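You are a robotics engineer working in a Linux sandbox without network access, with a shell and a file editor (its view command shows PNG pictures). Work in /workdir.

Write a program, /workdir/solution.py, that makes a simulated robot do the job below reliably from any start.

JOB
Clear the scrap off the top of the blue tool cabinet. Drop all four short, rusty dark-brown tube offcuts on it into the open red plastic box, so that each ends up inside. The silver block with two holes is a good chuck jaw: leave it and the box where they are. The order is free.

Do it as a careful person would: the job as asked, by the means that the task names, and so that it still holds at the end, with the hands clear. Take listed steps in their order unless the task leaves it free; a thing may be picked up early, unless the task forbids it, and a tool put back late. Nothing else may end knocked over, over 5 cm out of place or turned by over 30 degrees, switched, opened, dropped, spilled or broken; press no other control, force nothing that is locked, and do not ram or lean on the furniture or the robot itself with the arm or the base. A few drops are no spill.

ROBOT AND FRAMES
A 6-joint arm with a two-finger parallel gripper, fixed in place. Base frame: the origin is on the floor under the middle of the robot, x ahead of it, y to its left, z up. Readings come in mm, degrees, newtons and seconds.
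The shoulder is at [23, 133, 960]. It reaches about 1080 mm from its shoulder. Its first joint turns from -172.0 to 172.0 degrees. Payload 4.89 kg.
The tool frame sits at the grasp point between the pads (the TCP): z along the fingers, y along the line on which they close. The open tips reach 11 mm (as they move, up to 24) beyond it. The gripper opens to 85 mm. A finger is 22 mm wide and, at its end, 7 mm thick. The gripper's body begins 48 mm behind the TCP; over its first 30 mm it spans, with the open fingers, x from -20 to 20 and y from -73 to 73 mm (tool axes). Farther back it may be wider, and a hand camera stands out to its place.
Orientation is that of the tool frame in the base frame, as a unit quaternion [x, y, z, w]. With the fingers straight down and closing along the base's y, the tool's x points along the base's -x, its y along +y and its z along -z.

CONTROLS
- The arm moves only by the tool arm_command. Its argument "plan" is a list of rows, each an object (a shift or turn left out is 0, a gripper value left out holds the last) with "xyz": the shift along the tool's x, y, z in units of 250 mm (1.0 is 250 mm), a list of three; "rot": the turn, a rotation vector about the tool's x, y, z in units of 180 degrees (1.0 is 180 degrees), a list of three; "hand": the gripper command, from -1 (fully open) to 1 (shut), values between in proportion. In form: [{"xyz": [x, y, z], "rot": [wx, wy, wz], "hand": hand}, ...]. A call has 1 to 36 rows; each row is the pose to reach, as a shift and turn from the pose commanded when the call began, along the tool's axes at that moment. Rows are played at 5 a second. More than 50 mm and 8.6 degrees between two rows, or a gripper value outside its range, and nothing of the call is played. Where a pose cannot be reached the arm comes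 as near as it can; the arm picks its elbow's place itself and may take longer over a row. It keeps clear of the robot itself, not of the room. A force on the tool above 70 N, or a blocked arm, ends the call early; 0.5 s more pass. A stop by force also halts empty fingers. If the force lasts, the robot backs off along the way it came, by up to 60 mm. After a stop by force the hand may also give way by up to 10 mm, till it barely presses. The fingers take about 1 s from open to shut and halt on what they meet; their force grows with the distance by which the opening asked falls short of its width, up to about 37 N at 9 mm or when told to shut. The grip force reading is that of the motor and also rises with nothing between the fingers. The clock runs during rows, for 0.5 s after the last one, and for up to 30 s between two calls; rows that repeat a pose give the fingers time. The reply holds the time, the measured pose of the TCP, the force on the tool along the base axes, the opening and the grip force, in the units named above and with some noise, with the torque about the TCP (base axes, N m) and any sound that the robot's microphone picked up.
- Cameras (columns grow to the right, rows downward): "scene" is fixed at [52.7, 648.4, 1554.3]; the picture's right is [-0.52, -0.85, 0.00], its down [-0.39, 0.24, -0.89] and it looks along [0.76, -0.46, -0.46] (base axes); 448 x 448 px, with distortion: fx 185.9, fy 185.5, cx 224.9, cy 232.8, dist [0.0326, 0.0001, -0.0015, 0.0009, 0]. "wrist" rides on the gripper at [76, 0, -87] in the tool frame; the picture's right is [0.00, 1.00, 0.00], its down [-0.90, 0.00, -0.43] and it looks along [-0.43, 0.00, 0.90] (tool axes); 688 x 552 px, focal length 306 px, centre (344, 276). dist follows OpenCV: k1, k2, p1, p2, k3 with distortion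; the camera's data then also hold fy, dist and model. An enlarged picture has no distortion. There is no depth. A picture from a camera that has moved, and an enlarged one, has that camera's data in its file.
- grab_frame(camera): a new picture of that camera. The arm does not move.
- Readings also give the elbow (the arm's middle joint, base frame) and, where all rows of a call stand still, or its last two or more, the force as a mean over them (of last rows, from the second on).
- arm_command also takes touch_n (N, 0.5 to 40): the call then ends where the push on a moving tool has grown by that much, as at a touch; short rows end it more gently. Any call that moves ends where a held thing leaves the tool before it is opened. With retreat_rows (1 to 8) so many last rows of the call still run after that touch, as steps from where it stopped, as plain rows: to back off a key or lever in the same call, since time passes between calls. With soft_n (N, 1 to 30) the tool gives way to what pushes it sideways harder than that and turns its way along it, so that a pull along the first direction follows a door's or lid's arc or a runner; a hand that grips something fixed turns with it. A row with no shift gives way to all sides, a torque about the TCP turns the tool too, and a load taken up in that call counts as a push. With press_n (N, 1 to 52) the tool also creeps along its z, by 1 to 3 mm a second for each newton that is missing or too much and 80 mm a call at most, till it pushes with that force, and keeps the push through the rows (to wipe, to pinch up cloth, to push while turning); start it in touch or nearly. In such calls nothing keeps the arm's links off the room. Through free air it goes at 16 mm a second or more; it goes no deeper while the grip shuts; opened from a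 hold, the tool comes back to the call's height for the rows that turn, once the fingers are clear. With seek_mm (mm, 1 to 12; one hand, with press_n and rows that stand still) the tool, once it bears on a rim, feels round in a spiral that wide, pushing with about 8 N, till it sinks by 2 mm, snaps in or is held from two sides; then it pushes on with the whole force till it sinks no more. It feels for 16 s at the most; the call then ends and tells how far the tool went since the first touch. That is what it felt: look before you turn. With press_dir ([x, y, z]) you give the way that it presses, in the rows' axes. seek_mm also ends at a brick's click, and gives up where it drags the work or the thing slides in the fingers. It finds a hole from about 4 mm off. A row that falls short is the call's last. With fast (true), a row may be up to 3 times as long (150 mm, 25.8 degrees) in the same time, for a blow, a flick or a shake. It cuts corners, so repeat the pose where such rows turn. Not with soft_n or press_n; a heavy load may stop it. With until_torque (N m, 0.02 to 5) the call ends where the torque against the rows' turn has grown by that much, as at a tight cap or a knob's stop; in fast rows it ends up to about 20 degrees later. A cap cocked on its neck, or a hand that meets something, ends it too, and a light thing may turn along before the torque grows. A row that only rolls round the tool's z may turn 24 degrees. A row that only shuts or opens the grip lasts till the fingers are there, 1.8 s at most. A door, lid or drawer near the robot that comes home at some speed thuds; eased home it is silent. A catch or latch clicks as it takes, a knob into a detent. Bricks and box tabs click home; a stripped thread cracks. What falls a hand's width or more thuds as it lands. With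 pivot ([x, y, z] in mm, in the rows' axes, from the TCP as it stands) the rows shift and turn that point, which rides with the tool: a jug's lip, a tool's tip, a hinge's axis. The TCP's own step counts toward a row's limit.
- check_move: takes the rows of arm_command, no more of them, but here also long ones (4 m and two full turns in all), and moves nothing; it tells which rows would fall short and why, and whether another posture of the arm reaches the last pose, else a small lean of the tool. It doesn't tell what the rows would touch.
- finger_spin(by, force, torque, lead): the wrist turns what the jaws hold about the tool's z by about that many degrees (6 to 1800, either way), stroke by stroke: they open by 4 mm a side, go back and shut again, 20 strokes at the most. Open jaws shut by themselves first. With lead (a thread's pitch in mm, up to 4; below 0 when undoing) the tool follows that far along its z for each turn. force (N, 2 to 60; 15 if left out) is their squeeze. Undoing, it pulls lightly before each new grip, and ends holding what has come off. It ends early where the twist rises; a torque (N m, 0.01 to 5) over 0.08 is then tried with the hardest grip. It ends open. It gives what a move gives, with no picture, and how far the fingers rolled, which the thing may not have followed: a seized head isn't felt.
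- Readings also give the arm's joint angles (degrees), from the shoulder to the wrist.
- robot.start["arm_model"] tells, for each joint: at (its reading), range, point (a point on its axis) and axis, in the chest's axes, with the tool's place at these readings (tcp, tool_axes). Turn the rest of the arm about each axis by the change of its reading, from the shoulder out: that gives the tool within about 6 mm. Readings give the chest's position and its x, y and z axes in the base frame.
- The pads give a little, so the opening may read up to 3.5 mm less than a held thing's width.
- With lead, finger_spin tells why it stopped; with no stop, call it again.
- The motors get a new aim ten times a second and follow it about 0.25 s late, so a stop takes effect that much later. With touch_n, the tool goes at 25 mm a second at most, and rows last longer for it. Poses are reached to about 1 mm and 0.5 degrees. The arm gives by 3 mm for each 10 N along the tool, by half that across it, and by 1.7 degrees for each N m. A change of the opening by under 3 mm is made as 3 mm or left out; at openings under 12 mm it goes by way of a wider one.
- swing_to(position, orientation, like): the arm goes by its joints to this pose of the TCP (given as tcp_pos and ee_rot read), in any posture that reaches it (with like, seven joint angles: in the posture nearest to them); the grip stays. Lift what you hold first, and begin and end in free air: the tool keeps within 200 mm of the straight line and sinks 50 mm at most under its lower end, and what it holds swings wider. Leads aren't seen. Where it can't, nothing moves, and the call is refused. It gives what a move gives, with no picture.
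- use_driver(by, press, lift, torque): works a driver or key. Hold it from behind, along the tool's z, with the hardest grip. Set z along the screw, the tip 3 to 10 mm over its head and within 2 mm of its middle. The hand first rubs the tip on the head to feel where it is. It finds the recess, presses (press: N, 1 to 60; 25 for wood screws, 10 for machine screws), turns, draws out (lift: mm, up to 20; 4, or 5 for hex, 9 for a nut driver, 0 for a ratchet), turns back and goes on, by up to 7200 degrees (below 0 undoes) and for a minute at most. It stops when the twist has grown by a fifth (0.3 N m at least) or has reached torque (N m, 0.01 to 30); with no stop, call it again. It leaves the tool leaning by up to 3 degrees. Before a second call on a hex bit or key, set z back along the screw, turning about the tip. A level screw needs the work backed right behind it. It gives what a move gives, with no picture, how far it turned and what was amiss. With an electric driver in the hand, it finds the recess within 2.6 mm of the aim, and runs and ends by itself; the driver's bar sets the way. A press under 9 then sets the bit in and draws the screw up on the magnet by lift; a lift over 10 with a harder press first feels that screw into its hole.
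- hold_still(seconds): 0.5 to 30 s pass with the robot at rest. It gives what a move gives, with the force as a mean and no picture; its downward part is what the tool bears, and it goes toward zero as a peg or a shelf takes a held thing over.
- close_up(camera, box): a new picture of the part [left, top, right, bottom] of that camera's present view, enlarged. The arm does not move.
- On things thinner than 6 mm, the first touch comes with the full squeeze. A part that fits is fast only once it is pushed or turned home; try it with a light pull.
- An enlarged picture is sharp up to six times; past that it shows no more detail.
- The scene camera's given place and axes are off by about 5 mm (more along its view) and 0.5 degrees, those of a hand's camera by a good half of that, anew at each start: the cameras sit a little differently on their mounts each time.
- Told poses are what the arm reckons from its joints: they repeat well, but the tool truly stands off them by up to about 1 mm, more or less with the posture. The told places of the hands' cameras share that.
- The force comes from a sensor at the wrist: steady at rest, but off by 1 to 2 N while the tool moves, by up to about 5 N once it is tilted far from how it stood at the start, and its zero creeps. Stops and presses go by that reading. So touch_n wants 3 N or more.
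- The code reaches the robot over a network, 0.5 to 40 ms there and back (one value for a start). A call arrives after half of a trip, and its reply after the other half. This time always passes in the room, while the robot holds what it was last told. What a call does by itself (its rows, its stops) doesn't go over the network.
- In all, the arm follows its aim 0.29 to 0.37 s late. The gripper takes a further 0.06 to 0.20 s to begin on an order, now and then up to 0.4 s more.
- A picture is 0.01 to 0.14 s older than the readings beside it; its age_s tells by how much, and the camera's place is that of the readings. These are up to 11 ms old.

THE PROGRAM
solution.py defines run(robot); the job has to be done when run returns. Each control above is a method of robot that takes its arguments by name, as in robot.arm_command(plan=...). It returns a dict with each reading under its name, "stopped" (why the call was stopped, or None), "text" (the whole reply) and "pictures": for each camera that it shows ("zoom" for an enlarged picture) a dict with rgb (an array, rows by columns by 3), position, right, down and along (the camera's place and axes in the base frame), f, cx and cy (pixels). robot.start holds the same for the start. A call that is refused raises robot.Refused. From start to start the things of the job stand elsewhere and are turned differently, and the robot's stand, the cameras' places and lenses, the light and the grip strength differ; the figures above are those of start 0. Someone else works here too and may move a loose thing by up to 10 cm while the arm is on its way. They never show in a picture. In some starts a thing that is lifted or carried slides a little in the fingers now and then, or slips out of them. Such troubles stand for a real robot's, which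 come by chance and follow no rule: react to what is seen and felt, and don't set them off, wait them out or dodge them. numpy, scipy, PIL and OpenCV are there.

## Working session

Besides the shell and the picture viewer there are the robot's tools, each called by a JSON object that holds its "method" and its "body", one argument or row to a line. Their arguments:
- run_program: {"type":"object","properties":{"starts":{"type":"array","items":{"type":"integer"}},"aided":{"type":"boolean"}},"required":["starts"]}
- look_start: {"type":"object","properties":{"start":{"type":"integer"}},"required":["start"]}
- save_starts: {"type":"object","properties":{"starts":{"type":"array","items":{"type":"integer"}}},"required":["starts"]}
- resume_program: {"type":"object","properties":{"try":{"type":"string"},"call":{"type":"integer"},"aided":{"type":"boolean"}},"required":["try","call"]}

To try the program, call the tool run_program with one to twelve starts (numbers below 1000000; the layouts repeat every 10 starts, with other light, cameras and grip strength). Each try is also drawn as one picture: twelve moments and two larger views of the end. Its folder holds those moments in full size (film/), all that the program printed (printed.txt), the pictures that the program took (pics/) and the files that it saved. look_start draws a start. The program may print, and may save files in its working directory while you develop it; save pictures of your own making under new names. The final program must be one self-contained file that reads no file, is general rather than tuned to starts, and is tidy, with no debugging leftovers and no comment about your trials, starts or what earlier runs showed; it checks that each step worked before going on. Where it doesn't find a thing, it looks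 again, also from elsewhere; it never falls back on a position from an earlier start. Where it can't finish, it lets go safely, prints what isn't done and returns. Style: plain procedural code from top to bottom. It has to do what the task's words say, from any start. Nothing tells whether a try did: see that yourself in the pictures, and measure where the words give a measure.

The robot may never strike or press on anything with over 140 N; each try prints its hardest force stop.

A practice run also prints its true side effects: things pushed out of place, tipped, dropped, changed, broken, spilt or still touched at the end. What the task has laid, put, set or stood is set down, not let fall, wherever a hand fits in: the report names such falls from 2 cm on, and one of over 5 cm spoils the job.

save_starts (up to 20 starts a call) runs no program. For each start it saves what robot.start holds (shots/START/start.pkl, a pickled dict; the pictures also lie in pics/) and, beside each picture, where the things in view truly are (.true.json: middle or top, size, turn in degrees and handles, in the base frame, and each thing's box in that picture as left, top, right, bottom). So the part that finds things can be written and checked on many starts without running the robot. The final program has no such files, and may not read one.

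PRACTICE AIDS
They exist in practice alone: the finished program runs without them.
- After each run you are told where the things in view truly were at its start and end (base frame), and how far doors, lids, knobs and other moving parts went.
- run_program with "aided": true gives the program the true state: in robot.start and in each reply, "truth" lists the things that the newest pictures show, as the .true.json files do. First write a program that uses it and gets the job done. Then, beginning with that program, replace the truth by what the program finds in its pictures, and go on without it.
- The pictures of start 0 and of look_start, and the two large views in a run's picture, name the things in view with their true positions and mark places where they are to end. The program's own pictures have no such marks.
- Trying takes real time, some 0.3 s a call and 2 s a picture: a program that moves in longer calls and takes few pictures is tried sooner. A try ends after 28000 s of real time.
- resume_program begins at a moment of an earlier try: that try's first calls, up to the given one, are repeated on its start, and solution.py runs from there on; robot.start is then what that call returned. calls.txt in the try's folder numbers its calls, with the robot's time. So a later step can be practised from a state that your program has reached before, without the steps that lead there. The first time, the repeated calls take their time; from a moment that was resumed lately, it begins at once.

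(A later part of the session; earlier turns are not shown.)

```bash
cd /workdir/dev; cat build.sh; ./build.sh final; wc /workdir/solution.py; cmp final.py /workdir/solution.py; sed -n 1,400p /workdir/solution.py
```

```text
#!/bin/bash
cd /workdir/dev
cat a_base.py b_see.py $(ls b2_*.py 2>/dev/null) c_plan.py > final.py
if [ "$1" = final ]; then cp final.py ../solution.py; else cat final.py z_debug.py > ../solution.py; fi
python3 -m py_compile ../solution.py && rm -rf ../__pycache__
 1440  8840 71089 /workdir/solution.py
"""Clear four rusty tube offcuts off a tool cabinet into the red box that stands on it.

The hand camera surveys the cabinet top. Each offcut is then gripped in a pose that keeps the
hand and arm clear of everything else, carried low to the box, lifted in and let go on its floor.
Lengths are in mm and angles in degrees, in the base frame. A pose is (position, axes).
"""
import contextlib
import functools
import itertools

import cv2
import numpy as np
from scipy.ndimage import map_coordinates
from scipy.optimize import differential_evolution, least_squares
from scipy.spatial.transform import Rotation

OFFCUTS = 4
TUBE_RADIUS = 15.0
RING_RADIUS = 13.75           # middle of the bright sawn face
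LIT_RADIUS = 13.5             # how far from its axis a lying offcut looks bright
TUBE_LENGTHS = (35.0, 110.0)  # shortest and longest thing that is taken for an offcut
NOMINAL_TOP = 960.0           # the nominal heights only seed the fits
NOMINAL_BOX_HEIGHT = 170.0
NOMINAL_JAW_HEIGHT = 40.0
BOX_FLOOR = 4.0
LIP_HEIGHT = 12.0
WALL_BEHIND_MAT = 20.0

UP = np.array([0.0, 0.0, 1.0])
FINGERS_DOWN = np.diag([-1.0, 1.0, -1.0])
FULL_OPENING, NARROW_OPENING = 85.0, 44.0
TOUCH_N = 6.0
SLIDE_ROOM = 62.0             # an offcut may slide down in the fingers by almost this much and still be held
SAG = 25.0                    # room for such sliding while it is carried low
GOOD_GAP, LEAST_GAP = 13.0, 2.0
SURE_RING = 0.45
POOR_SCORE = 2.0
MOST_ATTEMPTS, MOST_PUSHES = 30, 5


# ---------------------------------------------------------------- geometry

def unit(vector):
    return np.asarray(vector, float) / np.linalg.norm(vector)


def turn(axis, degrees):
    return cv2.Rodrigues(np.radians(degrees) * np.eye(3)["xyz".index(axis)])[0]


def heading(vector):
    return np.degrees(np.arctan2(vector[1], vector[0]))


def make_block(x, y, yaw, half_x, half_y, top):
    """An upright cuboid: the cabinet, the box or the jaw."""
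    return {"centre": np.array([x, y]), "yaw": yaw, "half": np.array([half_x, half_y]), "top": top}


def block_values(block):
    return np.array([*block["centre"], block["yaw"], *block["half"], block["top"]])


def block_around(points, top):
    (x, y), (size_x, size_y), yaw = cv2.minAreaRect(np.float32(points[:, :2]))
    return make_block(x, y, yaw, size_x / 2, size_y / 2, top)


def in_block_frame(block, points):
    return (np.asarray(points)[..., :2] - block["centre"]) @ turn("z", block["yaw"])[:2, :2]


def from_block_frame(block, local, z):
    flat = block["centre"] + np.asarray(local) @ turn("z", block["yaw"])[:2, :2].T
    return np.concatenate([flat, np.full(flat.shape[:-1] + (1,), z)], -1)


def block_corners(block, bottom):
    local = block["half"] * [[1, 1], [-1, 1], [-1, -1], [1, -1]]
    return np.vstack([from_block_frame(block, local, z) for z in (block["top"], bottom)])


def block_grid(block, z, step, inset):
    ranges = [np.linspace(inset - h, h - inset, max(2, int(2 * (h - inset) / step) + 1)) for h in block["half"]]
    return from_block_frame(block, list(itertools.product(*ranges)), z)


def combine(a, b):
    """Signed distance to the intersection of two shapes whose distances are at right angles."""
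    return np.hypot(np.maximum(a, 0), np.maximum(b, 0)) + np.minimum(np.maximum(a, b), 0)


def footprint_distance(block, points):
    beyond = np.abs(in_block_frame(block, points)) - block["half"]
    return combine(beyond[..., 0], beyond[..., 1])


def make_tube(centre, axis, length):
    return {"centre": np.asarray(centre, float), "axis": unit(axis), "length": float(length)}


def stands(tube):
    return abs(tube["axis"][2]) > 0.9


def tube_top(tube):
    return tube["centre"] + tube["axis"] * tube["length"] / 2


def tube_distance(tube, points):
    offset = points - tube["centre"]
    along = offset @ tube["axis"]
    across = np.linalg.norm(offset - along[..., None] * tube["axis"], axis=-1)
    return combine(across - TUBE_RADIUS, np.abs(along) - tube["length"] / 2)


def circle(normal, count):
    first = unit(np.cross(normal, [1.0, 0.0, 0.0] if abs(normal[2]) > 0.7 else UP))
    angles = np.linspace(0, 2 * np.pi, count, endpoint=False)[:, None]
    return np.cos(angles) * first + np.sin(angles) * np.cross(normal, first)


def tube_points(tube, slices=7):
    middles = tube["centre"] + np.outer(np.linspace(-0.5, 0.5, slices) * tube["length"], tube["axis"])
    return (middles[:, None] + TUBE_RADIUS * circle(tube["axis"], 16)).reshape(-1, 3)


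# ---------------------------------------------------------------- the hand and the arm

def fingertip(opening):
    """How far the tips reach beyond the TCP; they swing on 57 mm links."""
    return np.sqrt(57.0 ** 2 - (opening / 2 - 6) ** 2) - 33.0


def finger_cuboids(opening):
    """Fingers, their linkage and the palm as (x0, x1, y0, y1, z0, z1) in the tool frame."""
    y, tip = opening / 2, fingertip(opening)
    finger = [(-11, 11, y, y + 7, tip - 38, tip),
              (-8, 8, y + 7, y + 14, tip - 38, tip - 6),
              (-14, 14, y, y + 20, tip - 46, tip - 38),
              (-14, 14, y, y + 33, tip - 62, tip - 45),
              (-20, 20, y, y + 16, tip - 62, tip - 45),
              (-20, 20, 6, max(y + 16, 40), -95, min(tip - 62, -44)),
              (-14, 14, 6, max(y + 33, 60), -64, min(tip - 62, -44)),
              (-14, 14, 6, 61.5 + 0.14 * opening, -95, -64)]
    mirrored = [(x0, x1, -y1, -y0, z0, z1) for x0, x1, y0, y1, z0, z1 in finger]
    return finger + mirrored + [(-20, 20, -42, 42, -103, -48)]


@functools.lru_cache(maxsize=None)
def hand_points(opening):
    """Points on the surface of the whole hand, camera included, in the tool frame."""
    housing, bracket, camera = (-55, -36, -18, 18, -122, -84), (36, 70, -6, 6, -128, -103), (62, 98, -14, 14, -117, -83)
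    parts = []
    for cuboid in finger_cuboids(opening) + [housing, bracket, camera]:
        low, high = np.array(cuboid[0::2], float), np.array(cuboid[1::2], float)
        grid = np.array(list(itertools.product(*[np.linspace(a, b, int((b - a) / 9) + 2) for a, b in zip(low, high)])))
        parts.append(grid[(np.isclose(grid, low) | np.isclose(grid, high)).any(1)])
    parts += [38.5 * circle(UP, 24) + [0, 0, z] for z in range(-102, -200, -8)]
    return np.vstack(parts)


def hang(shape, axes):
    """How far a shape in the tool frame reaches below the TCP."""
    return -(shape @ axes[2]).min()


def arm_geometry(start):
    model = start["arm_model"]
    point, axis = np.array(model["point"]), np.array(model["axis"])
    elbow = point[3] - point[1]
    tool_z = np.array(model["tool_axes"])[:, 2]
    to_tcp = np.array(model["tcp"]) - point[5]
    return {"base": np.array(start["chest position"]) + point[0],
            "upper": np.linalg.norm(np.cross(elbow, axis[1])),
            "fore": np.linalg.norm(np.cross(point[4] - point[3], axis[1])),
            "side": (point[5] - point[0]) @ axis[1],
            "wrist": np.linalg.norm(np.cross(to_tcp, tool_z)),
            "hand": to_tcp @ tool_z}


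def posture(arm, pose):
    """The elbow-up posture for a pose: spare reach, first and last joint, and balls that cover the links."""
    position, axes = pose
    wrist = position - arm["hand"] * axes[:, 2]
    offset = wrist - arm["base"]
    pan = heading(offset) - np.degrees(np.arcsin(min(1.0, arm["side"] / np.hypot(*offset[:2]))))
    outward, sideways = turn("z", pan)[:, 0], turn("z", pan)[:, 1]
    link = unit(np.cross(axes[:, 2], sideways))
    knee = wrist - arm["wrist"] * link
    forearm_end = knee - arm["side"] * sideways
    span = np.linalg.norm(forearm_end - arm["base"])
    chord = (forearm_end - arm["base"]) / span
    foot = min(arm["upper"], (arm["upper"] ** 2 - arm["fore"] ** 2 + span ** 2) / (2 * span))
    elbow = arm["base"] + foot * chord + np.sqrt(arm["upper"] ** 2 - foot ** 2) * np.cross(chord, sideways)
    roll = np.degrees(np.arctan2(np.cross(axes[:, 0], link) @ axes[:, 2], -link @ axes[:, 0]))
    links = [(wrist + 60 * axes[:, 2], wrist - 30 * axes[:, 2], 46, 4), (wrist, knee - 25 * link, 46, 5),
             (knee, forearm_end - 25 * sideways, 48, 6), (forearm_end, elbow, 50, 12),
             (elbow + arm["side"] * sideways, arm["base"] + arm["side"] * sideways, 65, 10)]
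    return {"spare": arm["upper"] + arm["fore"] - span, "pan": pan, "roll": roll,
            "balls": np.vstack([np.linspace(a, b, count) for a, b, _, count in links]),
            "radii": np.concatenate([np.full(count, radius) for _, _, radius, count in links])}


def reach_margin(stance):
    """Positive for a posture that stays clear of the stretched elbow and of the last joint's stops."""
    return min(stance["spare"] - 7, 165 - abs(stance["roll"]))


def lean_and_yaw(arm, pose):
    """An orientation as a lean from the vertical and a yaw that is unwound like the last joint."""
    normal = np.cross(-UP, pose[1][:, 2])
    lean = normal / max(np.linalg.norm(normal), 1e-9) * np.arccos(np.clip(-pose[1][2, 2], -1, 1))
    yaw = heading(Rotation.from_rotvec(-lean).apply(pose[1][:, 1])) - 90
    stance = posture(arm, pose)
    return np.array([*lean, yaw + 360 * np.round((stance["pan"] - stance["roll"] - yaw) / 360)])


def poses_between(arm, start, goal, step_mm, step_degrees):
    first, last = lean_and_yaw(arm, start), lean_and_yaw(arm, goal)
    degrees = np.hypot(np.degrees(np.linalg.norm(last[:3] - first[:3])), last[3] - first[3])
    count = int(max(1, np.ceil(np.linalg.norm(goal[0] - start[0]) / step_mm), np.ceil(degrees / step_degrees)))
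    poses = []
    for share in np.arange(1, count + 1) / count:
        angles = first + share * (last - first)
        axes = Rotation.from_rotvec(angles[:3]).as_matrix() @ turn("z", angles[3]) @ FINGERS_DOWN
        poses.append((start[0] + share * (goal[0] - start[0]), axes))
    return poses


def present_pose(job):
    reading = job["reading"]
    return np.array(reading["tcp_pos"], float), Rotation.from_quat(reading["ee_rot"]).as_matrix()


def grip_command(opening):
    return float(np.clip(1 - 2 * opening / FULL_OPENING, -1, 1))


def move(job, waypoints, opening=None, touch=False, step_mm=40.0):
    """Go through the waypoints; with touch, slowly and ending at any contact. True if it arrived."""
    poses = [present_pose(job)]
    for waypoint in waypoints:
        poses += poses_between(job["arm"], poses[-1], waypoint, step_mm, 7.5)
    poses = poses[1:] + poses[-1:]
    for first in range(0, len(poses), 36):
        position, axes = present_pose(job)
        rows = [{"xyz": (axes.T @ (p - position) / 250).tolist(),
                 "rot": (Rotation.from_matrix(axes.T @ a).as_rotvec() / np.pi).tolist()}
                for p, a in poses[first:first + 36]]
        if opening is not None:
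            rows[0]["hand"] = grip_command(opening)
        options = {"touch_n": TOUCH_N} if touch else {}
        job["reading"] = job["robot"].arm_command(plan=rows, **options)
        if job["reading"]["stopped"] or np.linalg.norm(present_pose(job)[0] - poses[first:first + 36][-1][0]) > 8:
            return False
    return True


def set_grip(job, opening):
    job["reading"] = job["robot"].arm_command(plan=[{"hand": grip_command(opening)}] * 3)


def holds_something(job):
    return job["reading"]["grip_width"] > 15 and job["reading"]["grasp_force"] > 8


# ---------------------------------------------------------------- pictures

def project(view, points):
    local = (np.asarray(points, float) - view["position"]) @ view["axes"]
    return view["centre"] + view["f"] * local[..., :2] / np.maximum(local[..., 2:], 1.0)


def rays(view, pixels):
    flat = (np.asarray(pixels, float) - view["centre"]) / view["f"]
    directions = flat @ view["axes"][:, :2].T + view["axes"][:, 2]
    return directions / np.linalg.norm(directions, axis=-1, keepdims=True)


def on_level(view, pixels, z):
    directions = rays(view, pixels)
    return view["position"] + directions * (z - view["position"][2]) / np.minimum(directions[..., 2:], -0.05)


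def sample(image, pixels, order=0):
    return map_coordinates(image, [pixels[..., 1], pixels[..., 0]], order=order)


def pixels_of(mask):
    return np.argwhere(mask)[:, ::-1]


def grow(mask, pixels):
    kernel = cv2.getStructuringElement(cv2.MORPH_ELLIPSE, (2 * pixels + 1, 2 * pixels + 1))
    return cv2.dilate(mask.astype(np.uint8), kernel) > 0


def patches(mask, least_area):
    """The connected parts of a mask, largest first."""
    _, labels, stats, _ = cv2.connectedComponentsWithStats(mask.astype(np.uint8), connectivity=4)
    areas = stats[1:, cv2.CC_STAT_AREA]
    return [labels == k + 1 for k in np.argsort(-areas) if areas[k] >= least_area]


def silhouette(view, points):
    mask = np.zeros(view["rgb"].shape[:2], np.uint8)
    corners = np.clip(project(view, points) * 8, -8e4, 8e4).round().astype(np.int32)
    return cv2.fillConvexPoly(mask, cv2.convexHull(corners), 1, shift=3) > 0


def remount(view, mount):
    """The view with the camera's small mounting error (shift, turn) taken into account."""
    position, axes = view["told"]
    return dict(view, position=position + axes @ mount[:3],
                axes=axes @ Rotation.from_rotvec(mount[3:], degrees=True).as_matrix())


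def look(job, held=None):
    """A picture from the hand camera, with masks of what the hand leaves free and of its colours."""
    picture = job["robot"].grab_frame(camera="wrist")["pictures"]["wrist"]
    axes = np.column_stack([picture["right"], picture["down"], picture["along"]])
    view = remount({"rgb": cv2.GaussianBlur(picture["rgb"].astype(np.float32), (0, 0), 0.7), "f": picture["f"],
                    "centre": np.array([picture["cx"], picture["cy"]]) - 0.5,
                    "told": (np.array(picture["position"], float), axes)}, job["mount"])
    position, tool = present_pose(job)
    hand = np.zeros(view["rgb"].shape[:2], bool)
    for x0, x1, y0, y1, z0, z1 in finger_cuboids(job["reading"]["grip_width"]):
        hand |= silhouette(view, position + np.array(list(itertools.product((x0, x1), (y0, y1), (z0, z1)))) @ tool.T)
    if held:
        hand |= grow(silhouette(view, position + tube_points(dict(held, length=held["length"] + 30)) @ tool.T), 15)
    free = np.pad(~grow(hand, 9)[2:-2, 2:-2], 2)
    r, g, b = cv2.split(view["rgb"])
    red = (r > 1.5 * np.maximum(g, b)) & (r > 45) & (g < 1.25 * b + 12)
    blue = (b > 1.45 * r + 6) & (b > 1.12 * g + 2)
    dark = (view["rgb"].max(2) < 115) & ~red & ~blue
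    return dict(view, free=free, red=red & free, blue=blue & free, dark=dark & free)


def in_sight(job, view, points):
    """Which points lie in the free part of the picture and are not hidden by a wall of the box."""
    box = job["box"]
    shares = np.clip((box["top"] - points[:, 2]) / (view["position"][2] - points[:, 2]), 0, 1)
    steps = points + (np.linspace(0, 1, 8)[:, None] * shares)[..., None] * (view["position"] - points)
    inside = footprint_distance(box, steps) < 0
    return (inside == inside[0]).all(0) & sample(view["free"], project(view, points))


# ---------------------------------------------------------------- the cabinet, the box and the jaw

def thin_out(points, count=250):
    return points[::len(points) // count + 1]


def box_outline(view):
    """Pixels on the outline of the red box."""
    found = patches(view["red"], 2500)
    if not found:
        return np.zeros((0, 2))
    redness = view["rgb"][..., 0] - view["rgb"][..., 1:].mean(2)
    window = np.ones((7, 7))
    red = grow(found[0], 2) & (redness > (cv2.dilate(redness, window) + cv2.erode(redness, window).clip(None, 0)) / 2)
    hull = cv2.fillConvexPoly(np.zeros(red.shape, np.uint8), cv2.convexHull(pixels_of(red)), 1) > 0
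    return thin_out(pixels_of(red & grow(~hull, 1) & ~grow(~view["free"], 4)))


def outline_errors(box, bottom, view, pixels):
    """How many pixels each outline pixel lies outside the box's silhouette."""
    corners = block_corners(box, bottom) - view["position"]
    edges = np.array([(k + level, (k + 1) % 4 + level) for k in range(4) for level in (0, 4)]
                     + [(k, k + 4) for k in range(4)])
    normals = np.cross(corners[edges[:, 0]], corners[edges[:, 1]])
    normals = np.vstack([normals, -normals])
    normals /= np.linalg.norm(normals, axis=1, keepdims=True)
    sides = normals[(normals @ corners.T).max(1) < 1e-3]
    if not len(sides):
        return np.full(len(pixels), 50.0)
    return view["f"] * (rays(view, pixels) @ sides.T).max(1) + 0.3


def robust_fit(errors, values, spread):
    """The values that make the errors small, outliers aside; spread says how far each may be off."""
    def residuals(change, tolerance):
        misses = errors(values + change * spread)
        return np.concatenate([0.3 * tolerance * np.sign(misses) * np.sqrt(np.log1p((misses / tolerance) ** 2)), change])

    change = np.zeros(len(values))
    for tolerance in (20.0, 4.0, 1.0):
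        change = least_squares(residuals, change, args=(tolerance,), max_nfev=40).x
    return values + change * spread


def fit_block(seed, errors, spread):
    return make_block(*robust_fit(lambda values: errors(make_block(*values)), block_values(seed), spread))


def fit_box(job, seed, views, resize):
    outlines = [(view, box_outline(view)) for view in views]

    def errors(box):
```

```bash
sed -n 400,900p /workdir/solution.py
```

```text
    def errors(box):
        return np.concatenate([outline_errors(box, job["cabinet"]["top"], view, pixels) for view, pixels in outlines])

    return fit_block(seed, errors, [50, 50, 20, 30, 30, 1.5] if resize else [30, 30, 10, 0, 0, 0])


def meets_box(job, view, pixels, margin):
    """Which lines of sight meet the box, taken as solid and larger by the margin."""
    box, axes = job["box"], turn("z", job["box"]["yaw"])
    eye = (view["position"] - [*box["centre"], 0]) @ axes
    bounds = np.array([[*-box["half"], job["cabinet"]["top"]], [*box["half"], box["top"]]]) + [[-margin], [margin]]
    crossings = (bounds - eye)[:, None] / (rays(view, pixels) @ axes + 1e-9)
    return crossings.min(0).max(1).clip(0) < crossings.max(0).min(1)


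def box_agrees(job, view):
    """Whether the box is still where it was: no bare cabinet where it should show, and no red around it."""
    pixels = pixels_of(view["free"][::4, ::4]) * 4
    red = sample((patches(view["red"], 1000) or [view["red"]])[0], pixels)
    bare = sample(mat_mask(view) | view["blue"], pixels)
    core = meets_box(job, view, pixels, -12)
    stray = red & ~meets_box(job, view, pixels, 8)
    return stray.sum() < 30 + 0.012 * red.sum() and (core & bare).sum() < 200 + 0.1 * core.sum()


def guess_box(view):
    """The box's footprint from one view: the places that look red at rim height and at mat height."""
    found = patches(view["red"], 2500)
    if not found:
        return None
    red, top = pixels_of(found[0]), NOMINAL_TOP + NOMINAL_BOX_HEIGHT
    hulls = [cv2.convexHull(np.float32(on_level(view, red, z)[:, :2])) for z in (top, NOMINAL_TOP)]
    area, common = cv2.intersectConvexConvex(*hulls)
    return block_around(common.reshape(-1, 2), top) if area > 200 ** 2 else None


def mat_mask(view):
    grey = view["dark"] & (np.ptp(view["rgb"], axis=2) < 0.3 * view["rgb"].max(2) + 4)
    found = patches(cv2.morphologyEx(np.uint8(grey), cv2.MORPH_OPEN, np.ones((5, 5))), 6000)
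    return found[0] if found else np.zeros_like(grey)


def mat_border(view):
    """Pixels where the mat meets the inner side of the cabinet's blue lip."""
    mat = mat_mask(view)
    pixels = pixels_of(grow(mat, 2) & view["dark"] & grow(view["blue"], 1))
    if not len(pixels):
        return pixels
    outward = pixels - pixels_of(mat).mean(0)
    step = 3 * outward / np.linalg.norm(outward, axis=1, keepdims=True).clip(1)
    return thin_out(pixels[sample(view["blue"], pixels + step) & ~sample(view["blue"], pixels - step)])


def mat_height(cabinet, views):
    """The level at which the mottling of the black mat coincides in the views."""
    grains = []
    for view in views:
        light = np.log(view["rgb"].mean(2) + 10)
        grain = cv2.GaussianBlur(light, (0, 0), 1.2) - cv2.GaussianBlur(light, (0, 0), 5)
        grains.append(grain * ~grow(~mat_mask(view) | (np.abs(grain) > 0.12), 8))
    grid = block_grid(cabinet, 0.0, 4, 0)
    best, best_match = cabinet["top"], 0.3
    for level in cabinet["top"] + np.arange(-60.0, 61.0):
        values = [sample(grain, project(view, grid + level * UP), 1) for view, grain in zip(views, grains)]
        sums = sum(np.array([a @ b, (a * a) @ (b != 0), (b * b) @ (a != 0)]) for a, b in itertools.combinations(values, 2))
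        match = sums[0] / np.sqrt(sums[1] * sums[2] + 0.01)
        if match > best_match:
            best, best_match = level, match
    return best


def fit_cabinet(box, views, top):
    """The mat's rectangle; a side that the box hides is taken to be at the box."""
    points, scales = [], []
    for view in views:
        border = mat_border(view)
        points += list(on_level(view, border, top))
        scales += [view["f"] / (view["position"][2] - top)] * len(border)
    if len(points) < 80:
        return None
    points, scales = np.array(points), np.array(scales)
    seed = block_around(np.vstack([points, block_corners(box, top)]), top)
    return fit_block(seed, lambda cabinet: footprint_distance(cabinet, points) * scales, [50, 50, 20, 30, 30, 0])


def widen_cabinet(cabinet, view):
    """Move out a side of the mat that the box hid at first, if this view shows it."""
    local = in_block_frame(cabinet, on_level(view, mat_border(view), cabinet["top"]))
    for k, sign in itertools.product((0, 1), (1, -1)):
        beyond = sign * local[np.abs(local[:, 1 - k]) < cabinet["half"][1 - k] - 15, k] - cabinet["half"][k]
        beyond = beyond[np.abs(beyond - 60) < 90]
        if len(beyond) > 40 and np.quantile(beyond, 0.1) > max(20, np.quantile(beyond, 0.9) - 10):
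            growth = np.median(beyond) / 2 * np.eye(2)[k]
            return dict(cabinet, centre=from_block_frame(cabinet, sign * growth, 0)[:2], half=cabinet["half"] + growth)
    return cabinet


def against_mat(job, view, near=None):
    """The logarithm of each pixel's red, green and blue relative to the mat (near a place); None if that is unseen."""
    spots = block_grid(job["cabinet"], job["cabinet"]["top"], 10, 5)
    spots = spots[(footprint_distance(job["box"], spots) > 5) & in_sight(job, view, spots)]
    if len(spots) < 40:
        return None
    if near is not None:
        spots = spots[np.argsort(np.linalg.norm(spots - near, axis=1))[:200]]
    channels = cv2.split(cv2.GaussianBlur(np.log(view["rgb"] + 8), (0, 0), 0.8))
    return [channel - np.median(sample(channel, project(view, spots))) for channel in channels]


def find_jaw(job, view):
    """The silver block as a bright, cool, oblong patch on the mat, or None."""
    colours, top = against_mat(job, view), job["cabinet"]["top"] + NOMINAL_JAW_HEIGHT
    if colours is None:
        return None
    r, g, b = colours
    bright = np.uint8((g > 0.65) & (np.abs(r - b) < 0.25) & view["free"])
    for patch in patches(cv2.morphologyEx(bright, cv2.MORPH_OPEN, np.ones((5, 5))), 150):
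        around = grow(patch, 5) & ~grow(patch, 2)
        if view["free"][around].all() and view["dark"][around].mean() > 0.5 and np.median((g - b)[patch]) < 0.018:
            points = on_level(view, pixels_of(patch), top)
            jaw = block_around(points, top)
            on_mat = footprint_distance(job["cabinet"], jaw["centre"]) < 0 < footprint_distance(job["box"], jaw["centre"])
            same_size = not job["jaw"] or np.abs(np.sort(jaw["half"]) - np.sort(job["jaw"]["half"])).max() < 5
            if on_mat and same_size and 10 < jaw["half"].min() < 25 and 30 < jaw["half"].max() < 55:
                return jaw
    return None


# ---------------------------------------------------------------- standing offcuts

def fit_ring(view, light, centre, radius):
    """Refine a level ring along spokes. Returns where its centre is, judged by its size, or None."""
    spokes = circle(UP, 36)
    basis = np.column_stack([spokes[:, :2], np.ones(36)])
    for reach in (3.5, 2.5):
        offsets = np.arange(-reach - 4, reach + 4.01, 0.25)
        pixels = project(view, centre + spokes[:, None] * (radius + offsets)[None, :, None])
        profile, seen = sample(light, pixels, 1), sample(view["free"], pixels).all(1)
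        inner, middle, outer = profile[:, :-32], profile[:, 16:-16], profile[:, 32:]
        crest = (2 * middle - inner - outer).argmax(1)
        has_crest = seen & (np.minimum(middle - inner, middle - outer)[np.arange(36), crest] > 0.1)
        if has_crest.sum() < 6 or seen.sum() < 22:
            return None
        slope = (profile[:, 12:-20] - profile[:, 8:-24]).clip(0)
        bore = (slope > 0.6 * slope.max(1, keepdims=True)).argmax(1)
        found = offsets[16:-16][0] + 0.25 * np.where(has_crest, crest, bore + np.median((crest - bore)[has_crest]))
        weight = np.where(has_crest, 1.0, 0.5) * seen
        fit = least_squares(lambda p: weight * (basis @ p - found), np.zeros(3), loss="cauchy", f_scale=0.4)
        centre, radius = centre + [*fit.x[:2], 0], radius + fit.x[2]
    rise = (middle - inner)[seen, middle.shape[1] // 2]
    if np.quantile(rise, 0.25) < 0.28 or np.mean(np.abs(basis @ fit.x - found)[seen] < 1.0) < 0.65:
        return None
    return {"view": view, "pixel": project(view, centre), "trust": 0.25 + 0.75 * has_crest.mean() ** 3,
            "point": view["position"] + (centre - view["position"]) * RING_RADIUS / radius}


def find_rings(job, view):
    """The bright sawn faces on top of standing offcuts."""
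    cabinet, eye = job["cabinet"], view["position"]
    level = cabinet["top"] + 70
    corners = block_corners(cabinet, 0)
    xs, ys = [np.arange(corners[:, k].min() - 60, corners[:, k].max() + 60) for k in (0, 1)]
    grid = np.stack(np.broadcast_arrays(xs[:, None], ys[None, :], level), -1)
    pixels = project(view, grid).astype(np.float32)
    light = np.log(view["rgb"][..., :2].mean(2) + 15)
    plan = np.pad(cv2.remap(light, pixels[..., 0], pixels[..., 1], cv2.INTER_LINEAR), 40, mode="edge")

    def shifted(offset):
        row, column = np.round(40 + offset[:2]).astype(int)
        return plan[row:row + len(xs), column:column + len(ys)]

    smallest, largest = [RING_RADIUS * (eye[2] - level) / max(eye[2] - cabinet["top"] - h, 60) for h in TUBE_LENGTHS]
    radii = np.arange(smallest + 0.4, min(largest, 25) + 0.5, 1.0)
    scores = np.array([np.mean([np.tanh(4 * (shifted(r * s) - shifted((r - 4.5) * s)))
                                + np.tanh(4 * (shifted(r * s) - shifted((r + 4.5) * s)).clip(0))
                                for s in circle(UP, 20)], 0) for r in radii])
    score = scores.max(0) * sample(view["free"], pixels)
    rings = []
    for _ in range(25):
        row, column = np.unravel_index(score.argmax(), score.shape)
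        if score[row, column] < 0.7:
            break
        score[max(row - 12, 0):row + 13, max(column - 12, 0):column + 13] = 0
        ring = fit_ring(view, light, grid[row, column], radii[scores[:, row, column].argmax()])
        if (ring and TUBE_LENGTHS[0] < ring["point"][2] - cabinet["top"] < TUBE_LENGTHS[1] + 10
                and footprint_distance(cabinet, ring["point"]) < 5
                and in_sight(job, view, ring["point"] + RING_RADIUS * circle(UP, 8)).mean() > 0.4):
            rings.append(ring)
    return rings


def ring_errors(ring, point, mount):
    """How far a point is off a ring's line of sight, and off its distance, in expected errors."""
    view = remount(ring["view"], mount)
    direction = rays(view, ring["pixel"])
    offset = point - view["position"]
    distance = np.linalg.norm(ring["point"] - ring["view"]["position"])
    sideways = (offset - (offset @ direction) * direction) / (0.3 + distance / 1000)
    return ring["trust"] * np.array([*sideways, (offset @ direction - distance) / (0.012 * distance)])


def locate(rings, mount):
    return least_squares(lambda point: np.concatenate([ring_errors(ring, point, mount) for ring in rings]),
                         rings[-1]["point"], loss="soft_l1").x


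def ring_miss(ring, point):
    """How badly a point fits a ring, whose direction is known better than its distance; up to 1 it fits."""
    eye = ring["view"]["position"]
    sight = ring["point"] - eye
    along = (point - eye) @ sight / (sight @ sight)
    return np.hypot(np.linalg.norm(point - eye - along * sight) / 13, (along - 1) / 0.13)


def group_rings(rings):
    """Gather the rings of several views that belong to one offcut."""
    groups = []
    for ring in sorted(rings, key=lambda ring: -ring["trust"]):
        misses = [min(ring_miss(ring, group[0]["point"]), ring_miss(group[0], ring["point"])) for group in groups]
        if misses and min(misses) < 1:
            groups[int(np.argmin(misses))].append(ring)
        else:
            groups.append([ring])
    return groups


def sight_pads(job, view):
    """The light flanks of the two open finger pads: the view, their middles and where these appear in it."""
    position, tool = present_pose(job)
    opening = job["reading"]["grip_width"]
    light = np.log(view["rgb"].min(2) + 15)

    def flank(across, along):
        local = [(11, side * (opening / 2 + 0.3 + y), fingertip(opening) - z) for side in (1, -1) for y in across for z in along]
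        return position + np.array(local) @ tool.T

    lengthwise = np.linspace(9, 36, 8)
    steps = [(flank([2.2], lengthwise), flank([0.6], lengthwise)), (flank([6.0], lengthwise), flank([7.6], lengthwise)),
             (flank([3, 4, 5], [36.5]), flank([3, 4, 5], [38.5]))]
    shift = np.zeros(3)
    for reach, count in ((12, 25), (1, 9)):
        shifts = shift + np.array(list(itertools.product(np.linspace(-reach, reach, count), repeat=3)))
        moved = (shifts @ view["axes"].T)[:, None]
        contrast = sum(np.tanh(sample(light, project(view, on - moved), 1) - sample(light, project(view, off - moved), 1)).mean(1)
                       for on, off in steps)
        shift = shifts[contrast.argmax()]
    middles = flank([4], [10, 36])
    return view, middles, project(view, middles - view["axes"] @ shift)


def calibrate(pads, rings):
    """The camera's mounting error that best explains the pads and the sightings of each ring."""
    pad_view, pad_points, pad_pixels = pads
    groups = [group for group in group_rings(rings) if len(group) > 1]

    def residuals(values):
        mount, points = values[:6], values[6:].reshape(-1, 3)
        return np.concatenate([mount / [3, 3, 4, 0.3, 0.3, 0.3],
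                               (project(remount(pad_view, mount), pad_points) - pad_pixels).ravel() / 1.5]
                              + [ring_errors(ring, point, mount) for group, point in zip(groups, points) for ring in group])

    seed = np.concatenate([np.zeros(6)] + [group[0]["point"] for group in groups])
    return least_squares(residuals, seed, loss="soft_l1", f_scale=1.5).x[:6]


def standing_tube(job, rings):
    top = locate(rings, job["mount"])
    length = top[2] - job["cabinet"]["top"]
    return dict(make_tube(top - UP * length / 2, UP, length), rings=rings)


# ---------------------------------------------------------------- lying offcuts

def rust_patch(job, view, known, near=None):
    """Masks of what is brighter and browner than the mat (near a place), and of where a lying offcut would show."""
    colours = against_mat(job, view, near)
    if colours is None:
        nothing = np.zeros_like(view["free"])
        return {"view": view, "rust": nothing, "lit": nothing, "open": nothing}
    r, g, b = colours
    height, width = g.shape
    points = on_level(view, pixels_of(np.ones((height, width))[::2, ::2]) * 2 + 0.5, job["cabinet"]["top"] + 20)
    shown = in_sight(job, view, points) & (footprint_distance(job["cabinet"], points) < 12)
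    if near is not None:
        shown &= np.linalg.norm(points - near, axis=1) < 100
    shown = cv2.resize(np.uint8(shown).reshape(g[::2, ::2].shape), (width, height), interpolation=cv2.INTER_NEAREST) > 0
    for tube in known:
        shown &= ~silhouette(view, tube_points(tube))
    rust = shown & (r - b + 0.3 * g > 0.15) & (r - b > 0) & (r - b < 0.6) & (g > -0.2)
    if job["jaw"]:
        rust &= ~(grow(silhouette(view, block_corners(job["jaw"], job["cabinet"]["top"])), 2) & (g - b < 0.025))
    rust = cv2.morphologyEx(cv2.medianBlur(np.uint8(rust), 3), cv2.MORPH_OPEN, np.ones((5, 5)))
    return {"view": view, "rust": rust > 0, "lit": (rust > 0) & (g > 0.35) & (g - b > 0.02), "open": ~grow(~shown, 3)}


def best_strip(view, patch, level):
    """The offcut, lying at this level, that best covers a patch; None if the patch is too small for one."""
    points = on_level(view, pixels_of(patch), level)
    profile = np.concatenate([np.full(9, -1), [0], np.ones(27), [0], np.full(9, -1)])
    options = []
    for yaw in range(0, 180, 5):
        across = points @ turn("z", yaw)[:, 1]
        fits = np.convolve(np.bincount(np.round(across - across.min()).astype(int)), profile)
        options.append((fits.max(), yaw, across.min() + fits.argmax() - len(profile) // 2))
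    _, yaw, middle = max(options)
    along, across, _ = (points @ turn("z", yaw)).T
    strip = np.abs(across - middle) < TUBE_RADIUS
    first, last = np.quantile(along[strip], [0.01, 0.99])
    if not TUBE_LENGTHS[0] < last - first < 2 * TUBE_LENGTHS[1] or across[strip].std() < 4.5:
        return None
    centre = turn("z", yaw) @ [(first + last) / 2, middle, level]
    return make_tube(centre, turn("z", yaw)[:, 0], min(last - first, TUBE_LENGTHS[1]))


def shares_of(tube, sightings, mask):
    """For each view that shows the offcut's place, the share of its back that lies in a mask."""
    spine = tube["centre"] + np.outer(np.linspace(-0.4, 0.4, 9) * tube["length"], tube["axis"])
    back = np.vstack([spine + 8 * UP + side * np.cross(UP, tube["axis"]) for side in (-8, 0, 8)])
    shares = []
    for sighting in sightings:
        pixels = project(sighting["view"], back)
        shown = sample(sighting["open"], pixels)
        if shown.mean() > 0.4:
            shares.append(sample(sighting[mask], pixels)[shown].mean())
    return np.array(shares)


def surface_errors(tube, view, pixels):
    """How many mm each line of sight passes outside the bright part of a lying offcut."""
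    directions, offset, axis = rays(view, pixels), view["position"] - tube["centre"], tube["axis"]
    flat, side = directions - np.outer(directions @ axis, axis), offset - (offset @ axis) * axis
    speed = (flat ** 2).sum(1) + 1e-9
    nearest = -(flat @ side) / speed
    miss = np.linalg.norm(side + nearest[:, None] * flat, axis=1)
    entry = nearest - np.sqrt((TUBE_RADIUS ** 2 - np.minimum(miss, LIT_RADIUS) ** 2) / speed)
    return np.maximum(miss - LIT_RADIUS, np.abs(offset @ axis + entry * (directions @ axis)) - tube["length"] / 2)


def fit_lying(seed, sightings, level=None):
    """Fit an offcut to its outlines. Given a level, it lies flat there unless they show it propped up."""
    outlines = []
    for sighting in sightings:
        pixels = pixels_of(sighting["rust"] & grow(~sighting["rust"], 1) & sighting["open"])
        outlines.append((sighting["view"], thin_out(pixels[np.abs(surface_errors(seed, sighting["view"], pixels)) < 9])))

    def build(x, y, z, yaw, pitch, length):
        return make_tube([x, y, z], (turn("z", yaw) @ turn("y", pitch))[:, 0], length)

    def errors(values):
        tube = build(*values)
        return np.concatenate([surface_errors(tube, view, pixels) for view, pixels in outlines])

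    values = np.array([*seed["centre"], heading(seed["axis"]), -np.degrees(np.arcsin(seed["axis"][2])), seed["length"]])
    if level is not None:
        values = robust_fit(errors, values, [8, 8, 6, 8, 5, 10])
        if values[2] < level + 16 and abs(values[4]) < 11:
            values[[2, 4]] = level, 0
    return build(*robust_fit(errors, values, [8, 8, 0, 8, 0, 10]))


def joined(tubes, piece):
    """The offcuts with one more; but a piece that only continues one of them becomes part of it."""
    for k, tube in enumerate(tubes):
        ends = np.array([part["centre"] + side * part["length"] / 2 * part["axis"] for part in (tube, piece) for side in (1, -1)])
        first, last = max(itertools.combinations(ends, 2), key=lambda pair: np.linalg.norm(pair[1] - pair[0]))
        whole = make_tube((first + last) / 2, last - first, np.linalg.norm(last - first))
        off_line = np.linalg.norm(np.cross(ends - first, whole["axis"]), axis=1).max()
        if off_line < 7 and whole["length"] < min(tube["length"] + piece["length"] + 12, TUBE_LENGTHS[1] - 10):
            return tubes[:k] + [dict(whole, doubtful=True)] + tubes[k + 1:]
    return tubes + [piece]


def faint_spots(job, views, known):
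    """Places on the mat where several views show something brown that is no known offcut."""
    seen = [on_level(view, pixels_of(patch).mean(0), job["cabinet"]["top"] + TUBE_RADIUS)
            for view in views for patch in patches(rust_patch(job, view, known)["rust"], 60)]
    spots = []
    for spot in seen:
        repeated = sum(np.linalg.norm(spot - other) < 25 for other in seen) > 1
        new = all(np.linalg.norm(spot - other) > 40 for other in spots + [tube["centre"] for tube in known])
        if repeated and new and footprint_distance(job["box"], spot) > 0 > footprint_distance(job["cabinet"], spot):
            spots.append(spot)
    return spots


def find_lying(job, views, known, near=None):
    """Further offcuts that lie on the mat, on other things or in the box. Near a given place, shade is allowed for."""
    sightings, tubes = [rust_patch(job, view, known, near) for view in views], []
    level = job["cabinet"]["top"] + TUBE_RADIUS
    for sighting in sightings[::-1] * 2:
        view = sighting["view"]
        for patch in patches(sighting["rust"], 150):
            strip = best_strip(view, patch & sighting["rust"], level) if (patch & sighting["rust"]).any() else None
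            if strip is None:
                continue
            sight = strip["centre"] - view["position"]
            seeds = [dict(strip, centre=strip["centre"] + sight * rise / sight[2]) for rise in range(0, 57, 4)]
            seed = max(seeds, key=lambda tube: shares_of(tube, sightings, "rust").sum() - tube["centre"][2] / 300)
            tube = fit_lying(seed, sightings, level + BOX_FLOOR * (footprint_distance(job["box"], seed["centre"]) < 0))
            rust, lit = shares_of(tube, sightings, "rust"), shares_of(tube, sightings, "lit")
            if ((rust > 0.7) & (lit > 0.5)).any() and rust.mean() > 0.4 and TUBE_LENGTHS[0] < tube["length"] < TUBE_LENGTHS[1]:
                tubes = joined(tubes, dict(tube, doubtful=(rust > 0.6).sum() < 2))
                for other in sightings:
                    covered = grow(silhouette(other["view"], tube_points(tube)), 1)
                    other.update(rust=other["rust"] & ~covered, open=other["open"] & ~grow(covered, 2))
    return tubes


# ---------------------------------------------------------------- keeping clear

def wall_distance(cabinet, points):
    """Distance from the wall, which rises just behind the cabinet's far edge."""
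    sides = turn("z", cabinet["yaw"])[:2, :2]
    k = np.abs(sides[0]).argmax()
    return cabinet["half"][k] + WALL_BEHIND_MAT - (points[:, :2] - cabinet["centre"]) @ (sides[:, k] * np.sign(sides[0, k]))


def room_distance(job, points, tubes):
    """Distance of each point from the wall, the walls of the box, the jaw and the given offcuts."""
    box, jaw = job["box"], job["jaw"]
    distances = [wall_distance(job["cabinet"], points),
                 combine(np.abs(footprint_distance(box, points) + 3) - 3, points[:, 2] - box["top"] - 3)]
    if jaw is not None:
        distances.append(combine(footprint_distance(jaw, points), points[:, 2] - jaw["top"]))
    return np.min(distances + [tube_distance(tube, points) for tube in tubes], 0)


def clearance(job, poses, shape, tubes, enough=LEAST_GAP):
    """The least gap that the arm and the shape (points in the tool frame) keep in these poses."""
    gap = min(room_distance(job, position + shape[::23] @ axes.T, tubes).min() for position, axes in poses[::3])
    if gap < enough:
        return gap
    stances = [posture(job["arm"], pose) for pose in poses]
    margin = min(reach_margin(stance) for stance in stances)
    if margin < 0:
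        return min(gap, margin)
    for (position, axes), stance in zip(poses, stances):
        gap = min(gap, room_distance(job, position + shape @ axes.T, tubes).min(),
                  (room_distance(job, stance["balls"], tubes) - stance["radii"]).min() - 5)
        if gap < enough:
            break
    return gap


def poses_along(job, waypoints, step_mm=20.0):
    poses = [waypoints[0]]
    for waypoint in waypoints[1:]:
        poses += poses_between(job["arm"], poses[-1], waypoint, step_mm, 10.0)
    return poses


def all_tubes(job):
    return job["on_top"] + job["in_box"]


def other_tubes(job, tube):
    return [other for other in all_tubes(job) if other is not tube]


def route(job, start, goal, shape):
    """Waypoints through free air: straight if that is clear, else turning nearer to the robot."""
    options = [[goal]]
    for back in (60, 130, 220):
        middle = (start[0] + goal[0]) / 2
        middle[:2] -= back * unit(middle[:2] - job["arm"]["base"][:2])
        middle[2] = max(start[0][2], goal[0][2], job["box"]["top"] + 110)
        halfway = poses_along(job, [start, goal])
        options += [[(middle, halfway[len(halfway) // 2][1]), goal], [(middle, start[1]), (middle, goal[1]), goal]]
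    best, best_gap = None, 0.0
    for waypoints in options:
        gap = clearance(job, poses_along(job, [start] + waypoints, 30.0)[1:], shape, all_tubes(job), best_gap)
        if gap > best_gap:
            best, best_gap = waypoints, gap
        if gap > GOOD_GAP:
            break
    return best


def travel(job, goal, shape, opening=None):
    waypoints = route(job, present_pose(job), goal, shape)
    return waypoints is not None and move(job, waypoints, opening)


# ---------------------------------------------------------------- surveying

def camera_pose(job, eye, yaw, pitch):
    axes = turn("y", -pitch) @ turn("z", yaw) @ FINGERS_DOWN
    return eye - axes @ job["camera"]["offset"], axes


def mat_spots(job):
    spots = block_grid(job["cabinet"], job["cabinet"]["top"] + 25, 25, 15)
    return spots[footprint_distance(job["box"], spots) > 14]


def survey_spots(job):
    """Places where an offcut could be, and how much each matters."""
    level = job["cabinet"]["top"] + 25
    mat, floor, around = mat_spots(job), block_grid(job["box"], level, 40, 20), block_grid(job["box"], level, 40, -45)
    around = around[footprint_distance(job["cabinet"], around) > 15]
    doubts = np.reshape([tube["centre"] for tube in job["on_top"] if tube.get("doubtful")], (-1, 3))
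```

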